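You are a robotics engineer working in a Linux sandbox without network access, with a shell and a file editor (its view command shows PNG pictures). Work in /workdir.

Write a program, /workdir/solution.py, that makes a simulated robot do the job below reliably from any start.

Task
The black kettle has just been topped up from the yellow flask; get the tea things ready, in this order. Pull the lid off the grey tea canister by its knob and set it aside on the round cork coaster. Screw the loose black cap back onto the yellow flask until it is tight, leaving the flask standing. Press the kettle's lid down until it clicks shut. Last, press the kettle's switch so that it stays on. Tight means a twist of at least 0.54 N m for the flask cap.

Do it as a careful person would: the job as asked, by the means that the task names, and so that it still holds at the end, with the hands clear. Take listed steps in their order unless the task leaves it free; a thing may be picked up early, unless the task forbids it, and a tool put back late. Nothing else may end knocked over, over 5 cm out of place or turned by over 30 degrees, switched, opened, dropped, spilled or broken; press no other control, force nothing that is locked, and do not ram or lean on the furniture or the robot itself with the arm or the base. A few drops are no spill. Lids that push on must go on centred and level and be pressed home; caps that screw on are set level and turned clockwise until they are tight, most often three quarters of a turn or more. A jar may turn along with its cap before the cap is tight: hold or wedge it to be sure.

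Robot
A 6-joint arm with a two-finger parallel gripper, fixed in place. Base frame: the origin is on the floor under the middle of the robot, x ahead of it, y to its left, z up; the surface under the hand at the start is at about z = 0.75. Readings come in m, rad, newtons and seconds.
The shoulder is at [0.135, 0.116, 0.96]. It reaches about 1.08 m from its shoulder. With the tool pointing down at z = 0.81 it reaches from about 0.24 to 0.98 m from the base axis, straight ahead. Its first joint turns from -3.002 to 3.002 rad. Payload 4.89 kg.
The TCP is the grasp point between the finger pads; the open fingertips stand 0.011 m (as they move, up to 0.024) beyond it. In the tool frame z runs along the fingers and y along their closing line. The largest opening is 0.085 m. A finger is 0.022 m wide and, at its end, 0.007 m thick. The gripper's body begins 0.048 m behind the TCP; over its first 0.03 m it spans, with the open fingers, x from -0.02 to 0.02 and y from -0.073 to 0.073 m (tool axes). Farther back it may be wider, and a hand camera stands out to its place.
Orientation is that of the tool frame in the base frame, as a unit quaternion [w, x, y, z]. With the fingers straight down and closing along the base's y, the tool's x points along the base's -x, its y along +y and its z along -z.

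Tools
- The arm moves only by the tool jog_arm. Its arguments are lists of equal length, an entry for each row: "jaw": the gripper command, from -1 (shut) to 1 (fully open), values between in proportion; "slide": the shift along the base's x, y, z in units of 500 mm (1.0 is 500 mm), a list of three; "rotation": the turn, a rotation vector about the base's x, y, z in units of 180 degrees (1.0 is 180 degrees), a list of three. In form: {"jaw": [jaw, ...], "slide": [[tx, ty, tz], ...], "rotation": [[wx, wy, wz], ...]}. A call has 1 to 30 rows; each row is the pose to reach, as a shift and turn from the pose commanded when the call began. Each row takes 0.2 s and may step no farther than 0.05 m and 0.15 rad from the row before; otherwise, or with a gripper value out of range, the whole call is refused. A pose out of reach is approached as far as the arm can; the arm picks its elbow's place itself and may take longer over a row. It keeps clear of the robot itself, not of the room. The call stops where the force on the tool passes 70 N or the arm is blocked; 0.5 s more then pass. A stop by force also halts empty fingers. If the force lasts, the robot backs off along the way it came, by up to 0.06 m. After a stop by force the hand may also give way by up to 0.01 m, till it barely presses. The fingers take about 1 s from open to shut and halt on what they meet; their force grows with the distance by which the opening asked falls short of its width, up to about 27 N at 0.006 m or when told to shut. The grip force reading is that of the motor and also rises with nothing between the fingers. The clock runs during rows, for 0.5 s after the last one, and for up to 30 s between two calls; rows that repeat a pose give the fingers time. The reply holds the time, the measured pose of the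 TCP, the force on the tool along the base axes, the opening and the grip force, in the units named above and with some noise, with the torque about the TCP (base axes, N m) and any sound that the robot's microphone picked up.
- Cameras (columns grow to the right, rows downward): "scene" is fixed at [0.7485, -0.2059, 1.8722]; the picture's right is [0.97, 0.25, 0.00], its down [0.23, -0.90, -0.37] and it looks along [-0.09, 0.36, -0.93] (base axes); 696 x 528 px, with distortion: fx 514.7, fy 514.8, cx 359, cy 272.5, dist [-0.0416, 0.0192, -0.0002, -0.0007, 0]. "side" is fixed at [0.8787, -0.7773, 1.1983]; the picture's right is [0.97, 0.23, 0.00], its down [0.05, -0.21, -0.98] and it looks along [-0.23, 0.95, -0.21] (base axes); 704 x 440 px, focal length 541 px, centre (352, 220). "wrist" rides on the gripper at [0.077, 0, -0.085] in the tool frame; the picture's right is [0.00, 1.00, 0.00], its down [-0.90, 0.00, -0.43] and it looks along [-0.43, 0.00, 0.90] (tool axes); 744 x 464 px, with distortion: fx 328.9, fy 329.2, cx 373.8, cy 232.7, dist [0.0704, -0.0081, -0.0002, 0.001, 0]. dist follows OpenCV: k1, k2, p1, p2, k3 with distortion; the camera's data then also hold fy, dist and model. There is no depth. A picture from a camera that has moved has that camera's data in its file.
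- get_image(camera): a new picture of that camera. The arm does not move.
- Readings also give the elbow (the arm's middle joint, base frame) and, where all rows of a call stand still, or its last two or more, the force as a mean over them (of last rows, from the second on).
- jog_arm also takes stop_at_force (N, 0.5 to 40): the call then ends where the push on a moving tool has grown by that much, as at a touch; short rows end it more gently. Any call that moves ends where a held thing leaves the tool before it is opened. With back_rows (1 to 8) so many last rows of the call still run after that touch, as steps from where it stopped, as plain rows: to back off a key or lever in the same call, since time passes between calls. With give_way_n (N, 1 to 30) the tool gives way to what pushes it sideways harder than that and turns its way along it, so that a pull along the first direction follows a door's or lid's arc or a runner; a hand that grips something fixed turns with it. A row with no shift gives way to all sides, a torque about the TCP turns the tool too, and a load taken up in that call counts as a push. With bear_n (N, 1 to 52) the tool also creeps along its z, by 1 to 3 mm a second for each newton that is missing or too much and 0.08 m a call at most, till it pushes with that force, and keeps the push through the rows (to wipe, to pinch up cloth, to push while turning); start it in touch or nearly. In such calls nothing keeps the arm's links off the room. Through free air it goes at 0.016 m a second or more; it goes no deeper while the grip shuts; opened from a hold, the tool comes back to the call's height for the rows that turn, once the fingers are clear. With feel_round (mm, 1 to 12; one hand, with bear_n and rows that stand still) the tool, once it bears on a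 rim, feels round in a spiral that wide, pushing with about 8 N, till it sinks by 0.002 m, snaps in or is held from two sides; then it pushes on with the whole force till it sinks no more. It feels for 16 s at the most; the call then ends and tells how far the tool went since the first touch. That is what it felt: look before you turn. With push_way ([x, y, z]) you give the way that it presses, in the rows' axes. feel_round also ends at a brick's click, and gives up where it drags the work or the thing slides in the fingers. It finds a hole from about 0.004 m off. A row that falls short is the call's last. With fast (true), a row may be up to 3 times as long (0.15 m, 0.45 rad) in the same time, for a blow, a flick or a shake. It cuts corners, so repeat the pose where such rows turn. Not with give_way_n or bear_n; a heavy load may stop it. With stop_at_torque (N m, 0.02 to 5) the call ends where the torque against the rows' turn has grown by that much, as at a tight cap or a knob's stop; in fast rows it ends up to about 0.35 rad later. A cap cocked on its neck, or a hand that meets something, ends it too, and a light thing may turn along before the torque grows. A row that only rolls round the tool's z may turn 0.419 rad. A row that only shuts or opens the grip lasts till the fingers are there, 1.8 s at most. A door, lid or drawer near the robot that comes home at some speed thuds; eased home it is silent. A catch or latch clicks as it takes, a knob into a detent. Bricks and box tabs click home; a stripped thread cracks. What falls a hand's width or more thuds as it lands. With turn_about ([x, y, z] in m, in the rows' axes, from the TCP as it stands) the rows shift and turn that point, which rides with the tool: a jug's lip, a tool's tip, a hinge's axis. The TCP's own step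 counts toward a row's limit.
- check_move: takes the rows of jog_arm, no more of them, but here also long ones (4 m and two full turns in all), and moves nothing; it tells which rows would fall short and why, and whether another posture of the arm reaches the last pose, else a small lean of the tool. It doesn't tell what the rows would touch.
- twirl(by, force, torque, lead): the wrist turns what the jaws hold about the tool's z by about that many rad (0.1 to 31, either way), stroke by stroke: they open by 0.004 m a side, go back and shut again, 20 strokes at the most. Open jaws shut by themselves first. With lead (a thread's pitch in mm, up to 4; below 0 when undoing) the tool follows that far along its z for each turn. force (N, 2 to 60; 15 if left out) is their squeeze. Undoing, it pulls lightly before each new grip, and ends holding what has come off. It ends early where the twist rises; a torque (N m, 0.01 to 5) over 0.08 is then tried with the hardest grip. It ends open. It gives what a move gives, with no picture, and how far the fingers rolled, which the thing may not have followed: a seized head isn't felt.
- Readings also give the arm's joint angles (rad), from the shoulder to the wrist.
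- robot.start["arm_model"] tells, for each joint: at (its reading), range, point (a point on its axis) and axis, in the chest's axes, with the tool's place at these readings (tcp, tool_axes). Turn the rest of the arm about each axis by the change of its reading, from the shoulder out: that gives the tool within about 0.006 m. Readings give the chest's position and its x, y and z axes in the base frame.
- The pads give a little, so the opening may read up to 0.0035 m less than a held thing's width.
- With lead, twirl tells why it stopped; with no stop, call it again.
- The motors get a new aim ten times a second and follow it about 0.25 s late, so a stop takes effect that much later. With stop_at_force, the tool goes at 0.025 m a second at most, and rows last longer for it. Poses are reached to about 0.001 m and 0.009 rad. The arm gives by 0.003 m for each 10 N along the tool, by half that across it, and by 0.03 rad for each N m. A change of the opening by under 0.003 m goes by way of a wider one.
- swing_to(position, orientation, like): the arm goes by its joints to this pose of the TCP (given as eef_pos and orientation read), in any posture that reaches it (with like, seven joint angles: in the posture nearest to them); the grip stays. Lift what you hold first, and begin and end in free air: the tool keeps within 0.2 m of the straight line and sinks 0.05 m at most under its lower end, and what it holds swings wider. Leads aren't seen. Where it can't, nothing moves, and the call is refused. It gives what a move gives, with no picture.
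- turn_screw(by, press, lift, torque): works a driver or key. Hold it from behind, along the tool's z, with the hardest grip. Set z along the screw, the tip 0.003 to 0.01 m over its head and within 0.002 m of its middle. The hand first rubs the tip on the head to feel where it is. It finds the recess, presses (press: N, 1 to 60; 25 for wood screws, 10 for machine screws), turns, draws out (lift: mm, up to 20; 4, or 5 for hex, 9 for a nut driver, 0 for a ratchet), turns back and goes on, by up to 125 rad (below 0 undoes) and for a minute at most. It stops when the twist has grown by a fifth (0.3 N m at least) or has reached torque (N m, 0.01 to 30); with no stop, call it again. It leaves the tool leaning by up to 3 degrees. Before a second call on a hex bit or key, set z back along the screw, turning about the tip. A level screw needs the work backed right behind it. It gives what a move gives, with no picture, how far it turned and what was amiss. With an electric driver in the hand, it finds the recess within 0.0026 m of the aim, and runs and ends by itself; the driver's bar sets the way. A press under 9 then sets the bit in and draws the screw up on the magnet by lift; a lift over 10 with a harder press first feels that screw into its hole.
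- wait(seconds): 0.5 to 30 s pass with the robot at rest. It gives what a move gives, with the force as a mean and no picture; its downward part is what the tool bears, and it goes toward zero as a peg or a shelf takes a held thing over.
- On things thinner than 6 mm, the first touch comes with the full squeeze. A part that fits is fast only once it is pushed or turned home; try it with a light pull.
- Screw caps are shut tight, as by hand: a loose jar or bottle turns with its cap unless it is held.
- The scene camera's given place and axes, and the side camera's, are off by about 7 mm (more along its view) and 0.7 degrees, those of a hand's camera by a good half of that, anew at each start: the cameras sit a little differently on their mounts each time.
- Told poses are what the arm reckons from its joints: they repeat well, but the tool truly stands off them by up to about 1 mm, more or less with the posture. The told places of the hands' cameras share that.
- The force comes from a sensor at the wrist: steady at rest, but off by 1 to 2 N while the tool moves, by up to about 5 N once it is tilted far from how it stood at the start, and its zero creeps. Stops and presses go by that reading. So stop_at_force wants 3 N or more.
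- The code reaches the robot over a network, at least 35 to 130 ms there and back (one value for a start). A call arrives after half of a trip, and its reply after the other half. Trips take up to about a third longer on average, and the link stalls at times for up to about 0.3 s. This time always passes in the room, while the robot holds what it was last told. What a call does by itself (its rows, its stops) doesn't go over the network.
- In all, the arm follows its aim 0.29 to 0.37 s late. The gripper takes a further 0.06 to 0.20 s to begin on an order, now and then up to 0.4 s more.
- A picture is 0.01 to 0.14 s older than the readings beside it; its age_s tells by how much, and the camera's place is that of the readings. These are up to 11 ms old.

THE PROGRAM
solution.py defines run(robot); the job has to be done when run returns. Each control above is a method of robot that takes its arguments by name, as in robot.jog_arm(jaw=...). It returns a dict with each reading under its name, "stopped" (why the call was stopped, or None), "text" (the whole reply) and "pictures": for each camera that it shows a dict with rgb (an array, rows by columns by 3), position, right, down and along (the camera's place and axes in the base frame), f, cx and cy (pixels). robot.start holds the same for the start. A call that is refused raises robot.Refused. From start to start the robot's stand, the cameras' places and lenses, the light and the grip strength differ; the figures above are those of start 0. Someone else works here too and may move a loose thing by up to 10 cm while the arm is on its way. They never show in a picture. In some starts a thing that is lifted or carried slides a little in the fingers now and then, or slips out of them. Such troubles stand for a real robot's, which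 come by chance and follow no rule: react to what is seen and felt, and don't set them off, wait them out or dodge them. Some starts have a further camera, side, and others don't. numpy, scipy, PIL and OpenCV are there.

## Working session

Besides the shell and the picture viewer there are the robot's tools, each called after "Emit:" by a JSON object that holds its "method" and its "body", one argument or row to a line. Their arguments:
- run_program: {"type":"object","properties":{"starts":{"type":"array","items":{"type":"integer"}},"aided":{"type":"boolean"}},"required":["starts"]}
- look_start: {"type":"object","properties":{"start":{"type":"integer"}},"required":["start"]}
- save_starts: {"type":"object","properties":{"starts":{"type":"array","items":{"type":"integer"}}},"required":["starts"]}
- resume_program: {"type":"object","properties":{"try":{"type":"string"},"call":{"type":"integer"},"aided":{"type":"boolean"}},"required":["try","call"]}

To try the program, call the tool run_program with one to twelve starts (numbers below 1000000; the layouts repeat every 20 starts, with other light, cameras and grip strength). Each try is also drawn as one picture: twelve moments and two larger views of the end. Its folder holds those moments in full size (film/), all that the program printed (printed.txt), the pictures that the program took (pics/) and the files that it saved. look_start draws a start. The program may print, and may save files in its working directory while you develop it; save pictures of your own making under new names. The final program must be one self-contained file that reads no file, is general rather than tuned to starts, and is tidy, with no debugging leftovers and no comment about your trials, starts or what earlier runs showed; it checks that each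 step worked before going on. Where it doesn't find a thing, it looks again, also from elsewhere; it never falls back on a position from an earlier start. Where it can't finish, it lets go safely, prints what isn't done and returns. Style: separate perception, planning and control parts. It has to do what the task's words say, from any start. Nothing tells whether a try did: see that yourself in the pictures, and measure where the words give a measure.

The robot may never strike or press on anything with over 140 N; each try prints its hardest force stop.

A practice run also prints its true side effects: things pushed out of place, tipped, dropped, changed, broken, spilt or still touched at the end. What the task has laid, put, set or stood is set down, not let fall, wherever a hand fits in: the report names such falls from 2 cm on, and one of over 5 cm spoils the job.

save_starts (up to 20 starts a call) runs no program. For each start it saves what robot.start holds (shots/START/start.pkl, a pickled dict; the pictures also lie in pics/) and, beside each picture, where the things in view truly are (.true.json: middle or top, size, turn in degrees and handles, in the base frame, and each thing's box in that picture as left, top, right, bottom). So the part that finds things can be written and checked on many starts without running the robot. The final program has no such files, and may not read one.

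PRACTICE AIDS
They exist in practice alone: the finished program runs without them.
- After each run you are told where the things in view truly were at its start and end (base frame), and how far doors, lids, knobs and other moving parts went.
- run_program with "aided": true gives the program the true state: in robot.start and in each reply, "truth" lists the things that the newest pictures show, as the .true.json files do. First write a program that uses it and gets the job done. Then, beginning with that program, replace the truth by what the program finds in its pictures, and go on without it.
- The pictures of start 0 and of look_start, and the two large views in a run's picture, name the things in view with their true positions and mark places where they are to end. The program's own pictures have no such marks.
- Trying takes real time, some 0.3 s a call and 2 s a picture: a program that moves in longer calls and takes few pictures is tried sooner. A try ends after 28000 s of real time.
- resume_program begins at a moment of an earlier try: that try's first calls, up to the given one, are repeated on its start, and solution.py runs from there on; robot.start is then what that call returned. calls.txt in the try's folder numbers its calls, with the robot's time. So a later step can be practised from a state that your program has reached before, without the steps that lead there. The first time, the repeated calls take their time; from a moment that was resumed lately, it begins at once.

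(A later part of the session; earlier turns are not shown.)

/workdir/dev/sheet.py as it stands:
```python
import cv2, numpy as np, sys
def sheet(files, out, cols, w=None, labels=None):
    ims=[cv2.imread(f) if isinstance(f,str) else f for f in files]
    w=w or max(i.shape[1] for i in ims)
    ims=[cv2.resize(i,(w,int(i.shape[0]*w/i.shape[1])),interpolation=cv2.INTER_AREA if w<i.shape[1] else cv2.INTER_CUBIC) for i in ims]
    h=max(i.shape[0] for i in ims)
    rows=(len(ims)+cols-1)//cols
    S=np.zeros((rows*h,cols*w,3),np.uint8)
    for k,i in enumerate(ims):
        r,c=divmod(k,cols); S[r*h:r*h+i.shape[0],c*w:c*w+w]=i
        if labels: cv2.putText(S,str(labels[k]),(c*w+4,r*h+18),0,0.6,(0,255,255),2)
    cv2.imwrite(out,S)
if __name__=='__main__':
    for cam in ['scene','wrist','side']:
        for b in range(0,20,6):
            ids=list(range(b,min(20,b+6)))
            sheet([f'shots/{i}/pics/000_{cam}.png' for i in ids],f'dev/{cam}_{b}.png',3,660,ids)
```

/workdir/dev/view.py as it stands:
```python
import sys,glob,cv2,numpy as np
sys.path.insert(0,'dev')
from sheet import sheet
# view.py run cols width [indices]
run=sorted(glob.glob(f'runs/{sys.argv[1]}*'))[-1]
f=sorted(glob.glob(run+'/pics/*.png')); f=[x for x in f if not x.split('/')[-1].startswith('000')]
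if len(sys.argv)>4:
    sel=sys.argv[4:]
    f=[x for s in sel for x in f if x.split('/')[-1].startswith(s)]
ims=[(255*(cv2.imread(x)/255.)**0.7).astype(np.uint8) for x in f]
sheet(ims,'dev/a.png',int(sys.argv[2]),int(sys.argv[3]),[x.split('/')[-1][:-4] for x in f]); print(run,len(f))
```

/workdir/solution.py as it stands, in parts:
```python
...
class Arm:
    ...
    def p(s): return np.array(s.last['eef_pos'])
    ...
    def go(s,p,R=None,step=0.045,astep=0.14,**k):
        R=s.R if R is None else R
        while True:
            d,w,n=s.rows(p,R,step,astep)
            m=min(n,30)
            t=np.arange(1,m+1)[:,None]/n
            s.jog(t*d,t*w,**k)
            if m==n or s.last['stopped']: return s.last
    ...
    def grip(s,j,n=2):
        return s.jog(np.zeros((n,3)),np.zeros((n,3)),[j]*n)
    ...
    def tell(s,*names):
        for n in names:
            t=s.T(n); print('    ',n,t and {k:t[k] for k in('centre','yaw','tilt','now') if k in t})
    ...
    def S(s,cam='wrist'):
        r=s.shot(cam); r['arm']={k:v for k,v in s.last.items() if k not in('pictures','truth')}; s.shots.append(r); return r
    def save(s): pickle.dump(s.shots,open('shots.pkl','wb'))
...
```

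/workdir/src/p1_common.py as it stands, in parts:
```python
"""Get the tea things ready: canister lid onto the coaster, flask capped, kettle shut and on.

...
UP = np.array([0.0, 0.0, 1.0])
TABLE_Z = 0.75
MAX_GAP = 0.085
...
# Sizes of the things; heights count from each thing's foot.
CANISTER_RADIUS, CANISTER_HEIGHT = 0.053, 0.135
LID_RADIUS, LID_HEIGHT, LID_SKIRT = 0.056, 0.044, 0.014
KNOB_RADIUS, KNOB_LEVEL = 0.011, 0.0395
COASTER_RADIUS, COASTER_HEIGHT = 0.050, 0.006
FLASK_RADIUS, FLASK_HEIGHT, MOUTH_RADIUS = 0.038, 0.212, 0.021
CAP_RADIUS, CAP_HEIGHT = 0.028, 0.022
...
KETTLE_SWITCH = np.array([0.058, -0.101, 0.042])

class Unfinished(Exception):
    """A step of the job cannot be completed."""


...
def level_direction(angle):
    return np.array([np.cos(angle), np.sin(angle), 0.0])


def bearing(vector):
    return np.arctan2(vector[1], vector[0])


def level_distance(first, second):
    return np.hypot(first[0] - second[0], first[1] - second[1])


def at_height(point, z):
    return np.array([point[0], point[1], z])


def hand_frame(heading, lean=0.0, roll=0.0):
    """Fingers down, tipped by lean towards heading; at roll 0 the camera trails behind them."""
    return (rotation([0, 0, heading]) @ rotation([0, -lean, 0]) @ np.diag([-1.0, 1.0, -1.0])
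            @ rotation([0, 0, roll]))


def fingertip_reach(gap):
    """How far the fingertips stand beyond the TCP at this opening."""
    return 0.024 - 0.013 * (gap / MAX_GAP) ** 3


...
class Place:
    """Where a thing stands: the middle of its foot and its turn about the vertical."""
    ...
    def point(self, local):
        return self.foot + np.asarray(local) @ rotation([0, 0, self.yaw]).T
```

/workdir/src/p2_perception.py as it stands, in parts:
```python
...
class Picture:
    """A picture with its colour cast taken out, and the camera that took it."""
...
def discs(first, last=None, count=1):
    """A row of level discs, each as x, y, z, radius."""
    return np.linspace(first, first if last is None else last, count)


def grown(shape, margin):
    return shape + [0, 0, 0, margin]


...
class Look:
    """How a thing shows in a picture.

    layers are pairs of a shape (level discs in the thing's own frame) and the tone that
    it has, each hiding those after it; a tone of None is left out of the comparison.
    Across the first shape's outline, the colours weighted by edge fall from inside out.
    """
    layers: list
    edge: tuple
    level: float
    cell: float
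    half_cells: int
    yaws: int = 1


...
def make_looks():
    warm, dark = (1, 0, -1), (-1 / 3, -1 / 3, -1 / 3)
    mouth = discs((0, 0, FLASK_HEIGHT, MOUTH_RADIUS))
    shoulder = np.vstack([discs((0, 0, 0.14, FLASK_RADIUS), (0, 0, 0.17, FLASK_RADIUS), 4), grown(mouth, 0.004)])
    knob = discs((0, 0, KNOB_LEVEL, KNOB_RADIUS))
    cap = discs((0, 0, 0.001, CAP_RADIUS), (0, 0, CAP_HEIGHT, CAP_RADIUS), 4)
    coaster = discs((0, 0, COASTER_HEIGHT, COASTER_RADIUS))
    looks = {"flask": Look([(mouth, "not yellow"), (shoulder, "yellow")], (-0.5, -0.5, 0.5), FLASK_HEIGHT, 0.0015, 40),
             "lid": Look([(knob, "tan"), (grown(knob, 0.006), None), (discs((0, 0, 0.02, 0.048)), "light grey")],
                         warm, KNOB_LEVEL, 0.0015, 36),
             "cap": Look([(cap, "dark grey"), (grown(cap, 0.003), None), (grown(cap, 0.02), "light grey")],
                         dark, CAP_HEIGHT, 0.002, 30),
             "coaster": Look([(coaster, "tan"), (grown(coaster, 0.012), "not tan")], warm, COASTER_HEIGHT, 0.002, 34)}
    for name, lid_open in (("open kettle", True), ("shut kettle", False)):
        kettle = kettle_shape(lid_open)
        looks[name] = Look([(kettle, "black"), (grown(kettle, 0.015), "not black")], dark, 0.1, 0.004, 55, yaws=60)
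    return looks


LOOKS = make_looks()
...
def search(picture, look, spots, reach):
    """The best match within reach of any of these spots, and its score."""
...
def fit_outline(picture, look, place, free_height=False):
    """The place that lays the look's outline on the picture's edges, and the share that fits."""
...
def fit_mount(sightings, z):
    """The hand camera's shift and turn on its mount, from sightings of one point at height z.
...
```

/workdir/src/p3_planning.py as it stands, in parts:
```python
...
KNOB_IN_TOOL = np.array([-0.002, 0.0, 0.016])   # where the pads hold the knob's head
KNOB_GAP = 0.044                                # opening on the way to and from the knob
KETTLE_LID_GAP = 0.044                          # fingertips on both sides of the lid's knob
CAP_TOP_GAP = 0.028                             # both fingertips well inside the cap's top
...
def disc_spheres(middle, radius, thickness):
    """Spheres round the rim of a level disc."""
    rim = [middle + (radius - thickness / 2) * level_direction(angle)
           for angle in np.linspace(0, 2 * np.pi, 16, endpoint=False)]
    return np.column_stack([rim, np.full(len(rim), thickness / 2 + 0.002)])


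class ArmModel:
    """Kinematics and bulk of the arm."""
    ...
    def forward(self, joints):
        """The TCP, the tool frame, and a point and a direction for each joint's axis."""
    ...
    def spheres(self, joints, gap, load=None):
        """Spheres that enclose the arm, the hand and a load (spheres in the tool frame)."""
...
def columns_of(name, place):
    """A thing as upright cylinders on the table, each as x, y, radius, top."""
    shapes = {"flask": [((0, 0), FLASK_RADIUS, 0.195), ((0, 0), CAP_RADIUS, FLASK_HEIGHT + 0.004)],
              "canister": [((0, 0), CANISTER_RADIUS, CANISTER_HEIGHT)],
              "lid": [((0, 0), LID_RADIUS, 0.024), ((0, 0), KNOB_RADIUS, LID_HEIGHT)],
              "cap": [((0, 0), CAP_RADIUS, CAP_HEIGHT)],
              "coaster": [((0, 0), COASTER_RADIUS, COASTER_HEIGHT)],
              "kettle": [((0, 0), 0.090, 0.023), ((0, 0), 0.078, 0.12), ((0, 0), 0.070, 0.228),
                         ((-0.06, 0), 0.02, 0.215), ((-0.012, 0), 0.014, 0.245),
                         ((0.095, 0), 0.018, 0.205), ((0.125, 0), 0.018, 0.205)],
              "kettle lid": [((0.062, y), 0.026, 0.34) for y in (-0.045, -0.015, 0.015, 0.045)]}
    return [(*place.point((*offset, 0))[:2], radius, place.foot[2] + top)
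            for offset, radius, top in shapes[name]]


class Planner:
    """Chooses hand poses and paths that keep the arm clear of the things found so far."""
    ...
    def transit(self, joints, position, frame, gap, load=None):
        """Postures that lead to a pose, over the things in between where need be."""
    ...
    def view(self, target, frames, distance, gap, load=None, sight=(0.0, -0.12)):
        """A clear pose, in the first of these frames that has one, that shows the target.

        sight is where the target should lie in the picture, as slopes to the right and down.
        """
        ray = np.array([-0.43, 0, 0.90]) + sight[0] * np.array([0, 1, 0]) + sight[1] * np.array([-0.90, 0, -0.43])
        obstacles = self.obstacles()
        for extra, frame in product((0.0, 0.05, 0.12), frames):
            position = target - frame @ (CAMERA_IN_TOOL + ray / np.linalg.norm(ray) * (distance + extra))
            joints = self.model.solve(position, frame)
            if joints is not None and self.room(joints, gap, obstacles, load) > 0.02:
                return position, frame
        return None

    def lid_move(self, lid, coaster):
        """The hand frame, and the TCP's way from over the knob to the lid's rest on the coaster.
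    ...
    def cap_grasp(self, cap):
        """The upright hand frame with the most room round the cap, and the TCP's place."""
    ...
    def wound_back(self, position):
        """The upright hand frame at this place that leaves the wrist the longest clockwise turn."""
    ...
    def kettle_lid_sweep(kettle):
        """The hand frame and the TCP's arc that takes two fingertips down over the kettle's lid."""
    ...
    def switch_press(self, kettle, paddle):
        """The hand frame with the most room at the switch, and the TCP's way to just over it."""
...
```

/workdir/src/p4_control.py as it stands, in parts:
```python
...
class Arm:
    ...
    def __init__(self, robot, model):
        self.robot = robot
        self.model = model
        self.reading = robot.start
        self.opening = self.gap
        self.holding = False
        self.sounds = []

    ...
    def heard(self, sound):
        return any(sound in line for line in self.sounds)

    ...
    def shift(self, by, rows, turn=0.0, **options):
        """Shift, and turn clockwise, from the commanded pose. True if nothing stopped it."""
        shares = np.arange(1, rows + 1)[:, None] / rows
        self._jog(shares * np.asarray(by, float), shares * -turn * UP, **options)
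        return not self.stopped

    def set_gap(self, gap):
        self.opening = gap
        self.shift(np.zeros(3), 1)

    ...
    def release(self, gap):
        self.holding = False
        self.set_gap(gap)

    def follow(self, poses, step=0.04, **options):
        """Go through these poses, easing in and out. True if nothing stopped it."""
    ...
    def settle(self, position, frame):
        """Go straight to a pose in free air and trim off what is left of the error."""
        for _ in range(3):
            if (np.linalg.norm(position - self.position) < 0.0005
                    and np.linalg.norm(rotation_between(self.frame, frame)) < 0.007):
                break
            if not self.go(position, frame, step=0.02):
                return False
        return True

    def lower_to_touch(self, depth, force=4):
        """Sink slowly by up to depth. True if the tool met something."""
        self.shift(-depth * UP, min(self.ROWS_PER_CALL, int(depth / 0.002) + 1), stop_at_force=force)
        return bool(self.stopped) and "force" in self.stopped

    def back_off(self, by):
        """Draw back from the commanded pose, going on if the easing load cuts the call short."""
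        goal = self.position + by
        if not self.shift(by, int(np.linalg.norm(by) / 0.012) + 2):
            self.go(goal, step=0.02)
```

```bash
cd /workdir; cat dev/e4.py; cat runs/005_start0/printed.txt | cut -c1-200 | tail -40; ls runs/005_start0
```

```text
def run(robot):
    a=Arm(robot)
    f=np.array(a.T('yellow flask')['centre'])[:2]; c=f+[0.12,-0.08]
    R=tool(0,0,-135)
    a.go(np.r_[f,1.15],tool(0,0,-60)); a.go(np.r_[c,1.05],R); a.S()
    a.fine(np.r_[c,0.80],R); a.S()
    a.fine(np.r_[c,0.7745],R); a.say('at')
    a.grip(-1,2); a.say('grip'); a.extra(); a.tell('flask cap'); a.S()
    a.go(np.r_[c,1.02],R); a.fine(np.r_[f,1.0],R); a.S(); a.S('side'); a.tell('flask cap'); print(a.last['joint angles'])
    a.rel((0,0,-0.04),16,stop_at_force=5); a.say('touch'); a.extra(); a.tell('flask cap','yellow flask'); a.S(); a.S('side')
    a.rel((0,0,0),4,bear_n=10); a.say('bear'); a.extra(); a.tell('flask cap','yellow flask')
    for i in range(11):
        a.rel((0,0,0),3,(0,0,-0.5),bear_n=10,stop_at_torque=0.7); a.say('turn'); a.extra(); a.tell('flask cap','yellow flask')
    a.S(); a.S('side')
    a.save()
   >> stopped in row 14: the force on the tool changed by as much as was asked; the commanded pose now lies on the row's line, as far along as the tool got
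     flask cap {'centre': [0.65, -0.08, 0.957], 'yaw': -90.0, 'tilt': 0}
     yellow flask {'centre': [0.65, -0.079, 0.856], 'yaw': -90.0, 'tilt': 0}
bear t 18.9 p [0.6504, -0.0802, 0.9711] F [-1.1, 2.8, 9.3] M [-0.08, 0.21, -0.04] gap 0.0557 26.1 stop None
   >> mean force: [-0.73, 2.22, 8.55]
     flask cap {'centre': [0.65, -0.08, 0.957], 'yaw': -90.0, 'tilt': 0}
     yellow flask {'centre': [0.65, -0.08, 0.856], 'yaw': -90.0, 'tilt': 0}
turn t 20.2 p [0.6507, -0.0807, 0.9708] F [1.8, 0.7, 8.3] M [-0.06, 0.21, 0.05] gap 0.0557 26.4 stop None
     flask cap {'centre': [0.651, -0.081, 0.957], 'yaw': -118.0, 'tilt': 0}
     yellow flask {'centre': [0.651, -0.081, 0.856], 'yaw': -95.0, 'tilt': 0}
turn t 21.6 p [0.6509, -0.0808, 0.9704] F [1.3, 0.3, 11.8] M [0.02, 0.28, 0.05] gap 0.0557 26.0 stop None
     flask cap {'centre': [0.651, -0.081, 0.957], 'yaw': -147.0, 'tilt': 0}
     yellow flask {'centre': [0.651, -0.081, 0.856], 'yaw': -95.0, 'tilt': 0}
turn t 22.9 p [0.6509, -0.0808, 0.9701] F [0.7, -0.7, 8.2] M [-0.04, 0.16, 0.05] gap 0.0557 26.9 stop None
     flask cap {'centre': [0.651, -0.081, 0.956], 'yaw': -175.0, 'tilt': 0}
     yellow flask {'centre': [0.651, -0.081, 0.856], 'yaw': -96.0, 'tilt': 0}
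turn t 24.5 p [0.6508, -0.0811, 0.9698] F [0.8, -1.1, 8.3] M [0.06, 0.15, 0.05] gap 0.0557 26.3 stop None
     flask cap {'centre': [0.651, -0.081, 0.956], 'yaw': 156.0, 'tilt': 0}
     yellow flask {'centre': [0.651, -0.081, 0.856], 'yaw': -96.0, 'tilt': 0}
turn t 25.8 p [0.6509, -0.0808, 0.9696] F [-0.2, -1.3, 11.0] M [0.08, 0.14, 0.04] gap 0.0557 26.5 stop None
     flask cap {'centre': [0.651, -0.081, 0.956], 'yaw': 127.0, 'tilt': 0}
     yellow flask {'centre': [0.651, -0.081, 0.856], 'yaw': -96.0, 'tilt': 0}
turn t 27.2 p [0.6505, -0.0808, 0.9693] F [1.6, -0.2, 10.3] M [-0.02, 0.09, 0.06] gap 0.0557 26.3 stop None
     flask cap {'centre': [0.651, -0.081, 0.955], 'yaw': 99.0, 'tilt': 0}
     yellow flask {'centre': [0.651, -0.082, 0.856], 'yaw': -97.0, 'tilt': 0}
turn t 28.5 p [0.6505, -0.0807, 0.9691] F [1.2, 0.2, 7.9] M [-0.1, -0.02, 0.07] gap 0.0557 26.3 stop None
     flask cap {'centre': [0.651, -0.081, 0.955], 'yaw': 70.0, 'tilt': 0}
     yellow flask {'centre': [0.651, -0.082, 0.856], 'yaw': -97.0, 'tilt': 0}
turn t 29.9 p [0.6511, -0.081, 0.9684] F [0.5, -1.0, 8.6] M [-0.24, 0.1, 0.05] gap 0.0557 25.8 stop None
     flask cap {'centre': [0.651, -0.082, 0.955], 'yaw': 42.0, 'tilt': 0}
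     yellow flask {'centre': [0.651, -0.082, 0.856], 'yaw': -97.0, 'tilt': 0}
turn t 31.2 p [0.6503, -0.0808, 0.9681] F [-0.8, 0.1, 10.7] M [0.01, 0.14, 0.21] gap 0.0557 26.4 stop None
     flask cap {'centre': [0.65, -0.081, 0.954], 'yaw': 13.0, 'tilt': 0}
     yellow flask {'centre': [0.65, -0.081, 0.856], 'yaw': -101.0, 'tilt': 0}
turn t 32.5 p [0.6508, -0.0805, 0.9681] F [-0.2, 0.8, 10.4] M [-0.03, 0.03, 0.21] gap 0.0557 26.8 stop None
     flask cap {'centre': [0.65, -0.081, 0.954], 'yaw': -16.0, 'tilt': 0}
     yellow flask {'centre': [0.65, -0.081, 0.856], 'yaw': -127.0, 'tilt': 0}
turn t 33.9 p [0.6508, -0.0805, 0.9681] F [-0.1, 0.2, 11.5] M [0.01, 0.07, 0.22] gap 0.0557 27.5 stop None
     flask cap {'centre': [0.65, -0.081, 0.954], 'yaw': -45.0, 'tilt': 0}
     yellow flask {'centre': [0.65, -0.081, 0.856], 'yaw': -155.0, 'tilt': 0}
calls.txt
film
film.png
pics
printed.txt
shots.pkl
solution.py
```

```bash
cd /workdir; python3 - <<'E'
s=open('src/p1_common.py').read()
s=s.replace('0.038, 0.212, 0.021','0.038, 0.212, 0.0197')
s=s.replace('''class Unfinished(Exception):
    """A step of the job cannot be completed."""''','''class Setback(Exception):
    """An attempt at a step of the job has not worked."""''')
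s=s.replace("CANISTER_RADIUS, CANISTER_HEIGHT = 0.053, 0.135\n","CANISTER_RADIUS, CANISTER_HEIGHT = 0.053, 0.135\n")
open('src/p1_common.py','w').write(s)

s=open('src/p2_perception.py').read()
s=s.replace('''    shoulder = np.vstack([discs((0, 0, 0.14, FLASK_RADIUS), (0, 0, 0.17, FLASK_RADIUS), 4), grown(mouth, 0.004)])
    knob = discs((0, 0, KNOB_LEVEL, KNOB_RADIUS))
''','''    shoulder = discs((0, 0, 0.15, FLASK_RADIUS), (0, 0, FLASK_HEIGHT, MOUTH_RADIUS + 0.003), 6)
    knob = np.array([(0, 0, KNOB_LEVEL + 0.005 * np.sin(angle), KNOB_RADIUS * np.cos(angle))
                     for angle in np.linspace(-0.9, 0.9, 7)])
''')
s=s.replace('''    for name, lid_open in (("open kettle", True), ("shut kettle", False)):''','''    for name, lid_open in (("open kettle", True), ("kettle", False)):''')
s=s.replace('''    half_cells: int
''','''    half_cells: int
    least_score: float
''')
s=s.replace('0.0015, 40)','0.0015, 40, 0.25)').replace('0.0015, 36)','0.0015, 36, 0.5)').replace('0.002, 30)','0.002, 30, 0.55)').replace('0.002, 34)','0.002, 34, 0.4)').replace('55, yaws=60','55, 0.3, yaws=60')
open('src/p2_perception.py','w').write(s)

s=open('src/p3_planning.py').read()
s=s.replace('Unfinished','Setback')
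s=s.replace('''(0.125, 0), 0.018, 0.205)],
              "kettle lid": [((0.062, y), 0.026, 0.34) for y in (-0.045, -0.015, 0.015, 0.045)]}
''','''(0.125, 0), 0.018, 0.205)]}
    shapes["open kettle"] = shapes["kettle"] + [((0.062, y), 0.026, 0.34) for y in (-0.045, -0.015, 0.015, 0.045)]
''')
s=s.replace('''                return position, frame
        return None
''','''                return position, frame
        raise Setback("the hand has no room to look")
''')
open('src/p3_planning.py','w').write(s)
E
cat > src/p5_task.py <<'E'
# ======================================================================================
# The job
# ======================================================================================

LID_ON_CANISTER = TABLE_Z + CANISTER_HEIGHT - LID_SKIRT
TIGHT_TWIST = 0.64          # N m; the cap counts as tight from 0.54
TRIES = 4


class Workspace:
    """Keeps track of where things are, and takes the hand among them."""

    def __init__(self, robot):
        self.robot = robot
        self.model = ArmModel(robot.start)
        self.arm = Arm(robot, self.model)
        self.places = {}
        self.planner = Planner(self.model, self.places)
        self.mount = None
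        self.load = None

    def travel(self, position, frame):
        path = self.planner.transit(self.arm.joints, position, frame, self.arm.gap, self.load)
        poses = [self.model.forward(joints)[:2] for joints in path[1:-1]]
        if not (self.arm.follow([*poses, (position, frame)]) and self.arm.settle(position, frame)):
            raise Setback(f"the arm was {self.arm.stopped}")

    def picture(self, camera, calibrated=True):
        data = self.robot.get_image(camera=camera)["pictures"][camera]
        hiders = self.model.spheres(self.arm.joints, self.arm.gap, self.load)
        if camera == "wrist" and calibrated and self.mount is not None:
            return Picture(data, hiders, self.mount)
        return Picture(data, hiders)

    def note(self, name, place):
        self.places[name] = place
        if name == "lid" and place.foot[2] > TABLE_Z + CANISTER_HEIGHT / 2:
            self.places["canister"] = Place(at_height(place.foot, TABLE_Z))

    def levels(self, name):
        """The heights at which a thing's foot may be."""
        if name != "lid":
            return [TABLE_Z]
        return [LID_ON_CANISTER, TABLE_Z] if "lid" in self.places else [LID_ON_CANISTER]

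    def overviews(self):
        """Pictures of the whole table, from one place after another."""
        yield self.picture("scene")
        for heading in (-0.7, 0.3):
            self.travel(0.45 * level_direction(heading) + (TABLE_Z + 0.5) * UP, hand_frame(heading))
            yield self.picture("scene")
        for heading, (distance, lean, roll) in product((0.3, -0.2), ((0.55, 0, 0), (0.8, 0.4, 2.7))):
            self.travel(distance * level_direction(heading) + (TABLE_Z + 0.47) * UP, hand_frame(heading, lean, roll))
            yield self.picture("wrist")

    def find(self, *names):
        """Find things anywhere within the arm's reach."""
        missing = set(names)
        zone = [(x, y) for x in np.arange(0.40, 1.2, 0.15) for y in np.arange(-0.45, 0.5, 0.15) if np.hypot(x, y) < 1.17]
        for picture in self.overviews():
            for name in sorted(missing):
                spots = [at_height(spot, z) for spot, z in product(zone, self.levels(name))]
                score, place = search(picture, LOOKS[name], spots, 0.08)
                if score > LOOKS[name].least_score:
                    self.note(name, place)
                    missing.remove(name)
            if not missing:
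                return
        raise Setback("could not find the " + " or the ".join(sorted(missing)))

    def sight(self, name, picture):
        """Measure a thing near its last known place. None if the picture does not show it well."""
        look = LOOKS[name]
        score, place = search(picture, look, [at_height(self.places[name].foot, z) for z in self.levels(name)], 0.12)
        if score < look.least_score:
            return None
        place, share = fit_outline(picture, look, place, free_height=name in ("lid", "flask"))
        return place if share > 0.4 else None

    def measure(self, name, pose_for, tolerance=0.02, calibrated=True):
        """Go to the pose that suits a thing's place and look, till the thing is where expected.

        Gives the picture in which it was.
        """
        for _ in range(TRIES):
            expected = self.places[name]
            self.travel(*pose_for(expected))
            picture = self.picture("wrist", calibrated)
            place = self.sight(name, picture)
            if place is None:
                self.find(name)
                continue
            self.note(name, place)
            if np.linalg.norm(place.foot - expected.foot) < tolerance:
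                return picture
        raise Setback(f"could not get a steady look at the {name}")

    def inspect(self, name, distance, stances, sight=(0.0, -0.12), **options):
        """Measure a thing from this distance; stances are pairs of the hand's lean and roll."""
        def pose_for(place):
            frames = [hand_frame(bearing(place.foot), *np.radians(stance)) for stance in stances]
            return self.planner.view(place.foot + LOOKS[name].level * UP, frames, distance, self.arm.gap, self.load, sight)

        return self.measure(name, pose_for, **options)

    def calibrate(self):
        """Find how the hand camera sits on its mount by looking at the flask's mouth from all round."""
        views = [(-135, 0.26, 0.2), (-45, 0.15, 0.2), (45, 0.26, -0.2), (135, 0.15, -0.2)]
        sightings = []
        for roll, distance, aside in views + views[::-1] + views:
            picture = self.inspect("flask", distance, [(0, roll), (20, roll)], (aside, -0.12),
                                   tolerance=0.03, calibrated=False)
            sightings = [old for old in sightings if old[0] != roll]
            sightings.append((roll, picture, self.places["flask"].foot + FLASK_HEIGHT * UP))
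            if len(sightings) == len(views):
                mount, mouth, error = fit_mount([sighting[1:] for sighting in sightings], TABLE_Z + FLASK_HEIGHT)
                if error < 0.0015:
                    self.mount = mount
                    self.note("flask", Place(at_height(mouth, TABLE_Z)))
                    return
        raise Setback("the hand camera's views do not agree")


class TeaThings:
    """The steps of the job. Each may be tried again from wherever a setback has left things."""

    FROM_ABOVE = [(25, 165), (25, -165), (35, 165), (45, 165), (25, 120)]

    def __init__(self, robot):
        self.space = Workspace(robot)
        self.arm, self.planner, self.places = self.space.arm, self.space.planner, self.space.places
        self.put_back = None

    def steps(self):
        return [("the things are not all found", self.get_bearings),
                ("the canister's lid is not on the coaster", self.move_lid),
                ("the cap is not screwed onto the flask", self.screw_on_cap),
                ("the cap is not tight", self.tighten_cap),
                ("the kettle's lid is not shut", self.shut_kettle),
                ("the kettle is not switched on", self.switch_on)]

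    def get_bearings(self):
        self.space.find("flask", "cap", "lid", "coaster", "open kettle")
        self.space.calibrate()

    def take(self, name, position, frame, width, load):
        """Come down on a thing, grip it and lift it a little."""
        arm = self.arm
        arm.settle(at_height(position, arm.position[2]), frame)
        if not arm.go(position, frame, step=0.005, stop_at_force=5):
            raise Setback(f"the hand met something on its way down to the {name}")
        arm.settle(position, frame)
        if not arm.grip(width, 0.003):
            raise Setback(f"the fingers missed the {name}")
        self.space.load, self.put_back = load, (position, frame)
        arm.shift(0.012 * UP, 6)
        self.check_hold(name, width)

    def check_hold(self, name, width):
        if abs(self.arm.gap - width) > 0.004:
            self.arm.holding = False
            raise Setback(f"the {name} slipped out of the fingers")

    def let_go(self, gap):
        self.arm.release(gap)
        self.space.load = None

    def move_lid(self):
        arm, space = self.arm, self.space
        space.inspect("coaster", 0.32, self.FROM_ABOVE)
        space.inspect("lid", 0.22, self.FROM_ABOVE)
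        arm.set_gap(KNOB_GAP)
        frame, _ = self.planner.lid_move(self.places["lid"], self.places["coaster"])

        def over_knob(lid):
            return lid.foot + (KNOB_LEVEL + 0.045) * UP - frame @ KNOB_IN_TOOL, frame

        space.measure("lid", over_knob, 0.008)
        frame, way = self.planner.lid_move(self.places["lid"], self.places["coaster"])
        load = disc_spheres((0.012 - KNOB_LEVEL) * UP, LID_RADIUS, 0.024)
        load[:, :3] = KNOB_IN_TOOL + load[:, :3] @ frame
        self.take("lid", way[0], frame, 2 * KNOB_RADIUS, load)
        arm.follow([(position, frame) for position in way[1:-1]], step=0.015)
        self.check_hold("lid", 2 * KNOB_RADIUS)
        arm.settle(way[-1] + 0.03 * UP, frame)
        if not arm.lower_to_touch(0.045):
            raise Setback("the lid met nothing to rest on")
        self.let_go(KNOB_GAP)
        self.note_lid = Place(at_height(arm.position + frame @ KNOB_IN_TOOL, TABLE_Z + 0.003))
        space.note("lid", self.note_lid)
        arm.follow([(way[-2], frame), (way[-3], frame)], step=0.02)
        space.inspect("lid", 0.26, self.FROM_ABOVE)
        if level_distance(self.places["lid"].foot, self.places["coaster"].foot) > 0.035:
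            raise Setback("the lid lies beside the coaster")

    def screw_on_cap(self):
        arm, space = self.arm, self.space
        arm.set_gap(MAX_GAP)
        space.inspect("cap", 0.34, self.FROM_ABOVE + [(0, 0)])
        _, frame = self.planner.cap_grasp(self.places["cap"])
        space.measure("cap", lambda cap: (cap.foot + 0.085 * UP, frame), 0.008)
        position, frame = self.planner.cap_grasp(self.places["cap"])
        self.take("cap", position, frame, 2 * CAP_RADIUS, disc_spheres([0, 0, 0.0135], CAP_RADIUS, CAP_HEIGHT))
        space.picture("wrist")
        del self.places["cap"]

        def beside_mouth(flask):
            frame = self.planner.wound_back(flask.foot + (FLASK_HEIGHT + 0.06) * UP)
            return flask.foot + (FLASK_HEIGHT + 0.06) * UP - 0.05 * frame[:, 0], frame

        space.measure("flask", beside_mouth, 0.008)
        self.check_hold("cap", 2 * CAP_RADIUS)
        mouth = at_height(self.places["flask"].foot, TABLE_Z + FLASK_HEIGHT)
        frame = arm.frame
        arm.settle(mouth + 0.04 * UP, frame)
        space.picture("wrist")
        if not arm.lower_to_touch(0.045) or arm.position[2] > mouth[2] + 0.014:
            raise Setback("the cap did not go over the neck")
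        arm.shift(np.zeros(3), 4, bear_n=10)
        while arm.twist < 0.15 and arm.roll_left > 0.2:
            turn = min(1.5, arm.roll_left - 0.1)
            arm.shift(np.zeros(3), 15, turn=turn, bear_n=10, stop_at_torque=0.12)
        self.let_go(MAX_GAP)
        arm.back_off(0.04 * UP)

    def tighten_cap(self):
        arm = self.arm
        arm.set_gap(CAP_TOP_GAP)
        top = at_height(arm.position, TABLE_Z + FLASK_HEIGHT + 0.012 + fingertip_reach(CAP_TOP_GAP))
        arm.settle(top, hand_frame(bearing(top)))
        if not arm.lower_to_touch(0.02):
            raise Setback("the fingertips did not meet the cap")
        arm.shift(np.zeros(3), 10, bear_n=52)
        for _ in range(12):
            arm.shift(np.zeros(3), 2, turn=0.07, bear_n=52)
            if arm.twist > TIGHT_TWIST:
                break
        else:
            raise Setback("the cap does not take the twist")
        arm.back_off(0.05 * UP)

    def look_at_kettle(self, name):
        def pose_for(kettle):
            frame = hand_frame(kettle.yaw)
            return kettle.point([0.02, -0.12, 0.44]), frame

        return self.space.measure(name, pose_for, 0.03)

    def shut_kettle(self):
        arm, space = self.arm, self.space
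        arm.set_gap(KETTLE_LID_GAP)
        self.look_at_kettle("open kettle")
        kettle = self.places["open kettle"]
        frame, arc = self.planner.kettle_lid_sweep(kettle)
        space.travel(arc[0] + 0.07 * UP, frame)
        arm.sounds.clear()
        arm.follow([(position, frame) for position in arc], step=0.005, stop_at_force=12)
        arm.lower_to_touch(0.03, force=12)
        arm.back_off(0.08 * UP)
        if not arm.heard("click"):
            raise Setback("the kettle's lid did not click")
        self.places["kettle"] = self.places.pop("open kettle")

    def switch_on(self):
        arm, space = self.arm, self.space
        self.look_at_kettle("kettle")
        kettle = self.places["kettle"]
        frame, way = self.planner.switch_press(kettle, kettle.point(KETTLE_SWITCH))
        arm.set_gap(0.0)
        space.travel(way[0], frame)
        arm.go(way[1], frame, step=0.02)
        arm.settle(way[1], frame)
        arm.sounds.clear()
        arm.lower_to_touch(0.03, force=8)
        arm.back_off(way[1] - arm.position)
        arm.go(way[0], frame, step=0.02)
        self.look_at_kettle("kettle")
        if not arm.heard("click"):
            raise Setback("the switch did not click")


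def run(robot):
    job = TeaThings(robot)
    steps = job.steps()
    for index, (_, step) in enumerate(steps):
        try:
            step()
        except (Setback, robot.Refused) as setback:
            print(f"Stopped: {setback}. Not done: " + "; ".join(undone for undone, _ in steps[index:]) + ".")
            return
    print("The tea things are ready.")
E
cat > dev/hooks.py <<'E'


# ---- debugging hooks (never in the final program) ----
import pickle as _pickle, time as _time, traceback as _tb
_LOG = []
_SHOTS = []
_TN = {'flask': 'yellow flask', 'cap': 'flask cap', 'lid': 'lid', 'coaster': 'coaster', 'open kettle': 'kettle', 'kettle': 'kettle'}


class _Spy:
    def __init__(s, robot):
        s.r = robot; s.start = robot.start; s.Refused = robot.Refused; s.n = 0; s.last = robot.start; s.truth = {}; s.t = 0
        s.see(robot.start)

    def see(s, reply):
        for t in reply.get('truth', []):
            old = s.truth.get(t['name'])
            if 'centre' in t and old and np.linalg.norm(np.subtract(old['centre'], t['centre'])) > 0.004:
                _LOG.append(f"      truth {t['name']} {old['centre']} -> {t['centre']} tilt {t.get('tilt')}")
            s.truth[t['name']] = t

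    def jog_arm(s, **k):
        s.n += 1
        r = s.last = s.r.jog_arm(**k)
        who = [f.name for f in _tb.extract_stack()[-7:-1] if f.name not in ('_jog', 'shift', 'follow', 'run', '_run')]
        extra = [l[:110] for l in r['text'].splitlines() if l.startswith('heard')]
        _LOG.append(f"{s.n:3d} t{r['time']:.0f} {'/'.join(who[-3:])} n{len(k['jaw'])} p{r['eef_pos']} F{r['contact_force']} M{r['moment']} g{r['finger_gap']} {(r['stopped'] or '')[:70]} {extra or ''}")
        s.see(r)
        if 'truth' in r:
            for t in r['truth']:
                if t['name'] in ('flask cap', 'lid') and np.linalg.norm(np.subtract(t['centre'], r['eef_pos'])) < 0.05:
                    w, x, y, z = r['orientation']; R = Rotation.from_quat([x, y, z, w]).as_matrix()
                    f = s.truth.get('yellow flask', {})
                    _LOG.append(f"      in hand {t['name']} {((np.subtract(t['centre'], r['eef_pos']) @ R) * 1000).round(1)} tilt {t['tilt']} yaw {t['yaw']} flask {f.get('centre')} {f.get('yaw')} rel {(t['yaw'] - f.get('yaw', 0)) % 360}")
        return r

    def get_image(s, **k):
        s.n += 1
        r = s.r.get_image(**k)
        s.see(r)
        r['arm'] = {a: b for a, b in s.last.items() if a not in ('pictures', 'truth', 'arm_model')}
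        r['n'] = s.n
        _SHOTS.append(r)
        _LOG.append(f"{s.n:3d} picture {k['camera']}")
        return r


_run = run


def run(robot):
    spy = _Spy(robot)
    g = globals()

    def wrap(name, tell):
        f = g[name]

        def w(*a, **k):
            r = f(*a, **k); _LOG.append('      ' + tell(a, k, r)); return r
        g[name] = w

    def err(look, place):
        name = next((n for n, l in LOOKS.items() if l is look), '?')
        t = spy.truth.get(_TN.get(name))
        e = ((place.foot[:2] - t['centre'][:2]) * 1000).round(1) if t and 'kettle' not in name else ''
        if _SHOTS: _SHOTS[-1].setdefault('fits', []).append((name, place.foot, place.yaw))
        return f"{name} {place.foot.round(4)} yaw {np.degrees(place.yaw):.1f} err {e}"
    wrap('search', lambda a, k, r: f"search {r[0]:.2f} " + err(a[1], r[1]))
    wrap('fit_outline', lambda a, k, r: f"fit {r[1]:.2f} " + err(a[1], r[0]))
    wrap('fit_mount', lambda a, k, r: (_SHOTS[-1].update(mount=r[0]), f"mount {(r[0] * 1000).round(1)} mouth {r[1].round(4)} worst {r[2] * 1000:.2f}")[1])
    init = Setback.__init__
    Setback.__init__ = lambda s, *a: (init(s, *a), _LOG.append(f'!!!!! {a}'), print('setback', spy.n, *a))[0]
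    t0 = _time.time()
    try:
        _run(spy)
    finally:
        open('log.txt', 'w').write('\n'.join(_LOG) + '\n')
        _pickle.dump((robot.start, _SHOTS), open('shots.pkl', 'wb'))
        print('calls', spy.n, 'sim', spy.last['time'], 'real', round(_time.time() - t0))
E
cat > dev/build.sh <<'E'
cd /workdir
if [ "$1" = final ]; then cat src/p[1-5]*.py > solution.py; else cat src/p[1-5]*.py dev/hooks.py > solution.py; fi
python3 -c "import ast;ast.parse(open('solution.py').read())"
E
sh dev/build.sh
```

```text
(no output)
```

Emit:
{"method": "run_program", "body": {
  "starts": [0],
  "aided": true
}}

```text
start 0: the program ran to its end; ended at 4 s after 2 calls; force stops 0; side effects: none; picture: runs/011_start0/film.png
truly, at the start (base frame, m): canister middle [0.95, -0.08, 0.817], turned -90.0 degrees; yellow flask middle [0.65, -0.08, 0.856], turned -90.0 degrees; kettle lid middle [0.635, 0.33, 1.022], turned to 82.0 degrees (shut 0.0, open 82.0); kettle switch middle [0.638, 0.233, 0.788], turned to 0.0 degrees (shut 0.0, open 14.0)
truly, at the end (base frame, m): canister middle [0.95, -0.08, 0.817], turned -90.0 degrees; yellow flask middle [0.65, -0.08, 0.856], turned -90.0 degrees; kettle lid middle [0.635, 0.33, 1.022], turned to 82.0 degrees (shut 0.0, open 82.0); kettle switch middle [0.638, 0.233, 0.788], turned to 0.0 degrees (shut 0.0, open 14.0)
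truly, parts that move: kettle lid turns from 0 (shut) to 82 (open) degrees: 82 at the start, 82 to 82 on the way, 82 at the end; kettle switch turns from 0 (shut) to 14 (open) degrees: 0 at the start, 0 to 0 on the way, 0 at the end
Stopped: 1.0023529411764702 is not a number from -1 to 1. Not done: the things are not all found; the canister's lid is not on the coaster; the cap is not screwed onto the flask; the cap is not tight; the kettle's lid is not shut; the kettle is not switched on.
calls 2 sim 0.0 real 5
```

```bash
cd /workdir; sed -i 's/        self.opening = self.gap$/        self.opening = min(self.gap, MAX_GAP)/' src/p4_control.py; sh dev/build.sh
```

```text
(no output)
```

Emit:
{"method": "run_program", "body": {
  "starts": [0],
  "aided": true
}}

```text
start 0: the program ran to its end; ended at 47 s after 27 calls; force stops 0; side effects: canister/cap is still touched; picture: runs/012_start0/film.png
truly, at the start (base frame, m): canister middle [0.95, -0.08, 0.817], turned -90.0 degrees; yellow flask middle [0.65, -0.08, 0.856], turned -90.0 degrees; kettle lid middle [0.635, 0.33, 1.022], turned to 82.0 degrees (shut 0.0, open 82.0); kettle switch middle [0.638, 0.233, 0.788], turned to 0.0 degrees (shut 0.0, open 14.0)
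truly, at the end (base frame, m): canister middle [0.95, -0.08, 0.817], turned -90.0 degrees; yellow flask middle [0.65, -0.08, 0.856], turned -90.0 degrees; kettle lid middle [0.635, 0.33, 1.022], turned to 82.0 degrees (shut 0.0, open 82.0); kettle switch middle [0.638, 0.233, 0.788], turned to 0.0 degrees (shut 0.0, open 14.0); lid middle [0.95, -0.08, 0.893], turned -90.0 degrees; coaster middle [1.1, -0.1, 0.753], turned -90.0 degrees; flask cap middle [0.77, -0.16, 0.761], turned -90.0 degrees; cleaning cloth middle [0.948, 0.137, 0.755], its own corners [[0.854, 0.028, 0.753], [1.063, 0.038, 0.757], [0.97, 0.171, 0.759], [0.834, 0.233, 0.755]], 88% lying open; mid-desk ashtray lid middle [1.25, 0.1, 0.783], turned -15.0 degrees; mid-desk ashtray middle [1.25, 0.1, 0.767], turned -90.0 degrees; cigarette butt middle [1.258, 0.107, 0.758], turned 82.0 degrees; teaspoon middle [0.65, 0.17, 0.757], turned 2.0 degrees; cigarette butt middle [1.272, 0.099, 0.758], turned -85.0 degrees; sponge middle [1.15, 0.24, 0.766]
truly, parts that move: kettle lid turns from 0 (shut) to 82 (open) degrees: 82 at the start, 82 to 82 on the way, 82 at the end; kettle switch turns from 0 (shut) to 14 (open) degrees: 0 at the start, 0 to 0 on the way, 0 at the end
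setback 27 the hand met something on its way down to the lid
Stopped: the hand met something on its way down to the lid. Not done: the canister's lid is not on the coaster; the cap is not screwed onto the flask; the cap is not tight; the kettle's lid is not shut; the kettle is not switched on.
calls 27 sim 46.9 real 30
```

```bash
cd /workdir; cut -c1-230 runs/012_start0/log.txt; python3 dev/view.py 012 4 420
```

```text
  1 picture scene
      search 0.91 cap [ 0.768 -0.166  0.75 ] yaw 0.0 err 
      search 0.88 coaster [ 1.102 -0.106  0.75 ] yaw 0.0 err 
      search 0.81 flask [ 0.6475 -0.0855  0.75  ] yaw 0.0 err [-2.5 -5.5]
      search 0.88 lid [ 0.9505 -0.0855  0.871 ] yaw 0.0 err 
      search 0.56 open kettle [0.582 0.324 0.75 ] yaw 0.0 err 
  2 t9 inspect/measure/travel n19 p[0.6908, -0.0585, 1.1182] F[-0.1, 0.6, 0.4] M[-0.09, -0.01, 0.01] g0.0851  
  3 picture wrist
      search 0.88 flask [ 0.6475 -0.078   0.75  ] yaw 0.0 err [-2.5  2. ]
      fit 1.00 flask [ 0.6476 -0.0781  0.75  ] yaw 0.0 err [-2.4  1.9]
  4 t13 inspect/measure/travel n14 p[0.6895, -0.0826, 1.0166] F[0.5, 0.2, 0.3] M[-0.04, 0.07, 0.0] g0.0851  
  5 picture wrist
      search 0.85 flask [ 0.6521 -0.0781  0.75  ] yaw 0.0 err [2.1 1.9]
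      fit 1.00 flask [ 0.6516 -0.0783  0.7499] yaw 0.0 err [1.6 1.7]
  6 t16 inspect/measure/travel n14 p[0.6881, -0.0433, 1.1183] F[0.2, -0.1, -0.2] M[0.01, 0.03, -0.03] g0.0851  
  7 t18 travel/settle/go n2 p[0.6892, -0.0429, 1.1181] F[0.0, 0.2, 0.0] M[-0.04, 0.0, -0.02] g0.0851  
  8 t19 travel/settle/go n2 p[0.6882, -0.0434, 1.1182] F[-0.1, -0.1, 0.1] M[0.02, 0.0, -0.01] g0.0851  
  9 picture wrist
      search 0.86 flask [ 0.6516 -0.0828  0.75  ] yaw 0.0 err [ 1.6 -2.8]
      fit 1.00 flask [ 0.652  -0.0827  0.7504] yaw 0.0 err [ 2.  -2.7]
 10 t22 inspect/measure/travel n14 p[0.6462, -0.124, 1.0175] F[0.1, 0.6, 0.5] M[-0.08, 0.04, -0.01] g0.0851  
 11 t24 travel/settle/go n2 p[0.6466, -0.1249, 1.0162] F[-0.3, 0.5, -0.1] M[-0.08, -0.03, 0.0] g0.0851  
 12 t25 travel/settle/go n2 p[0.6461, -0.1235, 1.0172] F[-0.3, 0.3, -0.1] M[-0.04, -0.03, 0.0] g0.0851  
 13 t26 travel/settle/go n2 p[0.6465, -0.1246, 1.0171] F[0.0, 0.2, -0.4] M[-0.03, 0.01, -0.02] g0.0851  
 14 picture wrist
      search 0.84 flask [ 0.6475 -0.0827  0.75  ] yaw 0.0 err [-2.5 -2.7]
      fit 0.97 flask [ 0.6477 -0.0831  0.7503] yaw 0.0 err [-2.3 -3.1]
      mount [-0.9 -2.4 -1.8  1.7  1.9  1.1] mouth [ 0.6496 -0.0806  0.962 ] worst 0.14
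 15 t29 inspect/measure/travel n12 p[1.0325, -0.0922, 0.9639] F[-0.2, 0.6, 0.2] M[-0.14, -0.02, -0.05] g0.0851  
      truth cigarette butt [1.258, 0.107, 0.758] -> [1.272, 0.099, 0.758] tilt 0
 16 t30 travel/settle/go n2 p[1.0337, -0.0931, 0.9637] F[-0.5, 0.7, -0.4] M[-0.15, -0.09, -0.05] g0.0851  
      truth cigarette butt [1.272, 0.099, 0.758] -> [1.258, 0.107, 0.758] tilt 0
      truth cigarette butt [1.258, 0.107, 0.758] -> [1.272, 0.099, 0.758] tilt 0
 17 t32 travel/settle/go n2 p[1.0336, -0.0922, 0.964] F[-0.2, 0.6, -0.4] M[-0.13, -0.07, -0.06] g0.0851  
      truth cigarette butt [1.272, 0.099, 0.758] -> [1.258, 0.107, 0.758] tilt 0
      truth cigarette butt [1.258, 0.107, 0.758] -> [1.272, 0.099, 0.758] tilt 0
 18 t33 travel/settle/go n2 p[1.0327, -0.0933, 0.9647] F[-0.1, 0.7, -0.3] M[-0.15, -0.04, -0.04] g0.0851  
      truth cigarette butt [1.272, 0.099, 0.758] -> [1.258, 0.107, 0.758] tilt 0
      truth cigarette butt [1.258, 0.107, 0.758] -> [1.272, 0.099, 0.758] tilt 0
      truth cigarette butt [1.272, 0.099, 0.758] -> [1.258, 0.107, 0.758] tilt 0
      truth cigarette butt [1.258, 0.107, 0.758] -> [1.272, 0.099, 0.758] tilt 0
 19 picture wrist
      search 0.82 coaster [ 1.098 -0.1    0.75 ] yaw 0.0 err [-2. -0.]
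      fit 1.00 coaster [ 1.0984 -0.1003  0.75  ] yaw 0.0 err [-1.6 -0.3]
 20 t35 inspect/measure/travel n5 p[0.8928, -0.0814, 1.0196] F[0.0, 0.8, 0.1] M[-0.15, 0.02, -0.08] g0.0851  
 21 t36 travel/settle/go n2 p[0.893, -0.0823, 1.0197] F[0.1, 0.4, -0.1] M[-0.11, 0.01, -0.04] g0.0851  
 22 picture wrist
      search 0.87 lid [ 0.949 -0.081  0.871] yaw 0.0 err [-1. -1.]
      fit 1.00 lid [ 0.9502 -0.0814  0.8588] yaw 0.0 err [ 0.2 -1.4]
 23 t38 move_lid/set_gap n1 p[0.893, -0.0824, 1.0197] F[0.0, 0.5, -0.3] M[-0.12, -0.02, -0.05] g0.0445  
 24 t41 move_lid/measure/travel n5 p[0.9421, -0.0852, 0.9567] F[-0.5, -0.6, 0.3] M[-0.04, -0.02, -0.04] g0.0445  
      truth cigarette butt [1.272, 0.099, 0.758] -> [1.258, 0.107, 0.758] tilt 0
      truth cigarette butt [1.258, 0.107, 0.758] -> [1.272, 0.099, 0.758] tilt 0
      truth cigarette butt [1.272, 0.099, 0.758] -> [1.258, 0.107, 0.758] tilt 0
      truth cigarette butt [1.258, 0.107, 0.758] -> [1.272, 0.099, 0.758] tilt 0
 25 picture wrist
      search 0.57 lid [ 0.9502 -0.0814  0.871 ] yaw 0.0 err [ 0.2 -1.4]
      fit 1.00 lid [ 0.9495 -0.0808  0.8618] yaw 0.0 err [-0.5 -0.8]
 26 t44 take/settle/go n2 p[0.9417, -0.0843, 0.957] F[-0.5, -0.8, 0.3] M[0.01, -0.03, 0.0] g0.0445  
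      truth cigarette butt [1.272, 0.099, 0.758] -> [1.258, 0.107, 0.758] tilt 0
      truth cigarette butt [1.258, 0.107, 0.758] -> [1.272, 0.099, 0.758] tilt 0
 27 t47 move_lid/take/go n10 p[0.9416, -0.0842, 0.92] F[0.5, -0.4, 0.9] M[-0.02, 0.01, 0.0] g0.0445 stopped in row 10: the force on the tool changed by as much as was ask 
      truth cigarette butt [1.272, 0.099, 0.758] -> [1.258, 0.107, 0.758] tilt 0
      truth cigarette butt [1.258, 0.107, 0.758] -> [1.272, 0.099, 0.758] tilt 0
      in hand lid [-10.2  -0.2  26.7] tilt 0 yaw -90.0 flask [0.65, -0.08, 0.856] -90.0 rel 0.0
!!!!! ('the hand met something on its way down to the lid',)
runs/012_start0 8
```

View /workdir/dev/a.png

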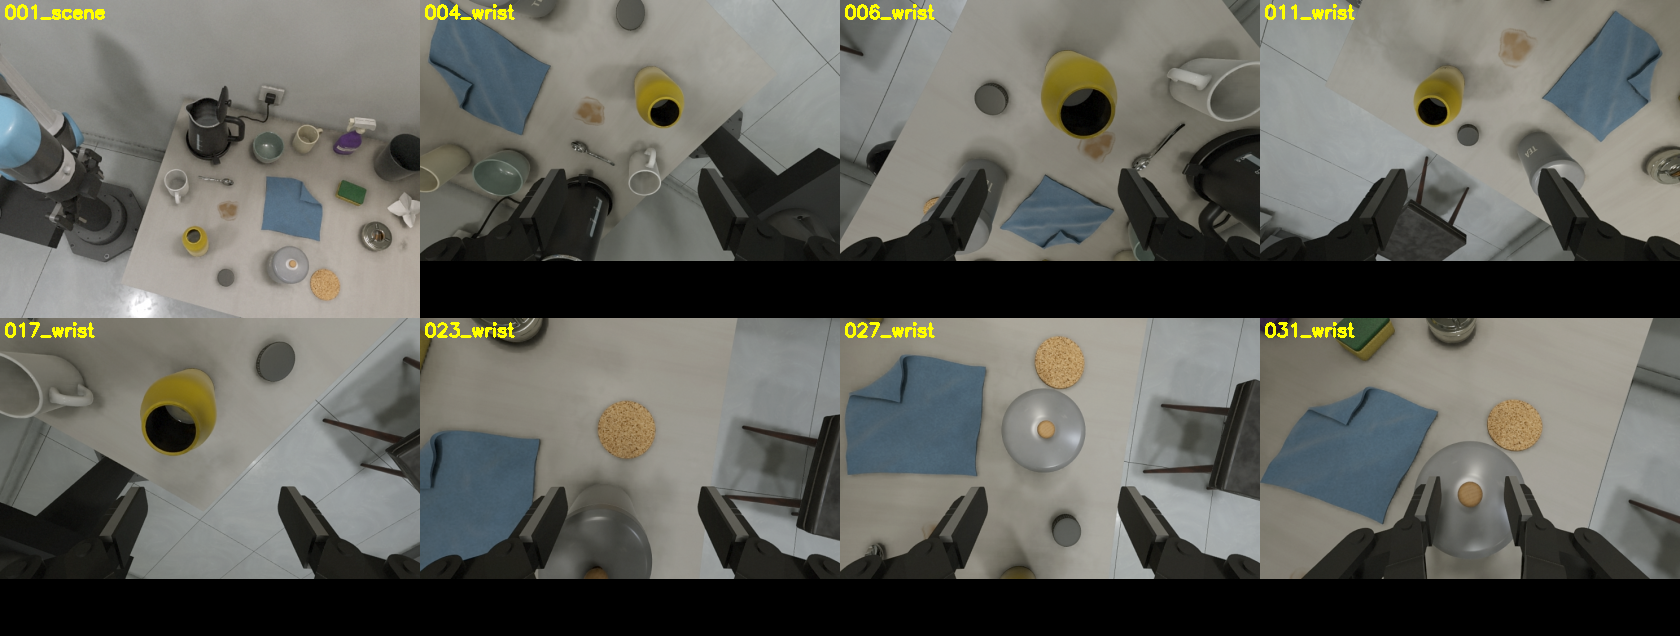

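```bash
cd /workdir; python3 - <<'E'
s=open('src/p1_common.py').read()
s=s.replace('KNOB_RADIUS, KNOB_LEVEL = 0.011, 0.0395','KNOB_RADIUS, KNOB_LEVEL = 0.0104, 0.0395')
open('src/p1_common.py','w').write(s)
s=open('src/p4_control.py').read()
s=s.replace('''        for _ in range(3):
            if (np.linalg.norm(position - self.position) < 0.0005''','''        for _ in range(3):
            if (np.linalg.norm(position - self.position) < 0.0008''')
open('src/p4_control.py','w').write(s)
s=open('src/p5_task.py').read()
s=s.replace("if not (self.arm.follow([*poses, (position, frame)]) and self.arm.settle(position, frame)):","if not self.arm.follow([*poses, (position, frame)]):")
open('src/p5_task.py','w').write(s)
s=open('dev/hooks.py').read()
s=s.replace("if 'centre' in t and old and","if t['name'] != 'cigarette butt' and 'centre' in t and old and not (t['name'] in ('flask cap', 'lid') and np.linalg.norm(np.subtract(t['centre'], reply.get('eef_pos', 9))) < 0.05) and")
open('dev/hooks.py','w').write(s)
E
sh dev/build.sh
```

```text
(no output)
```

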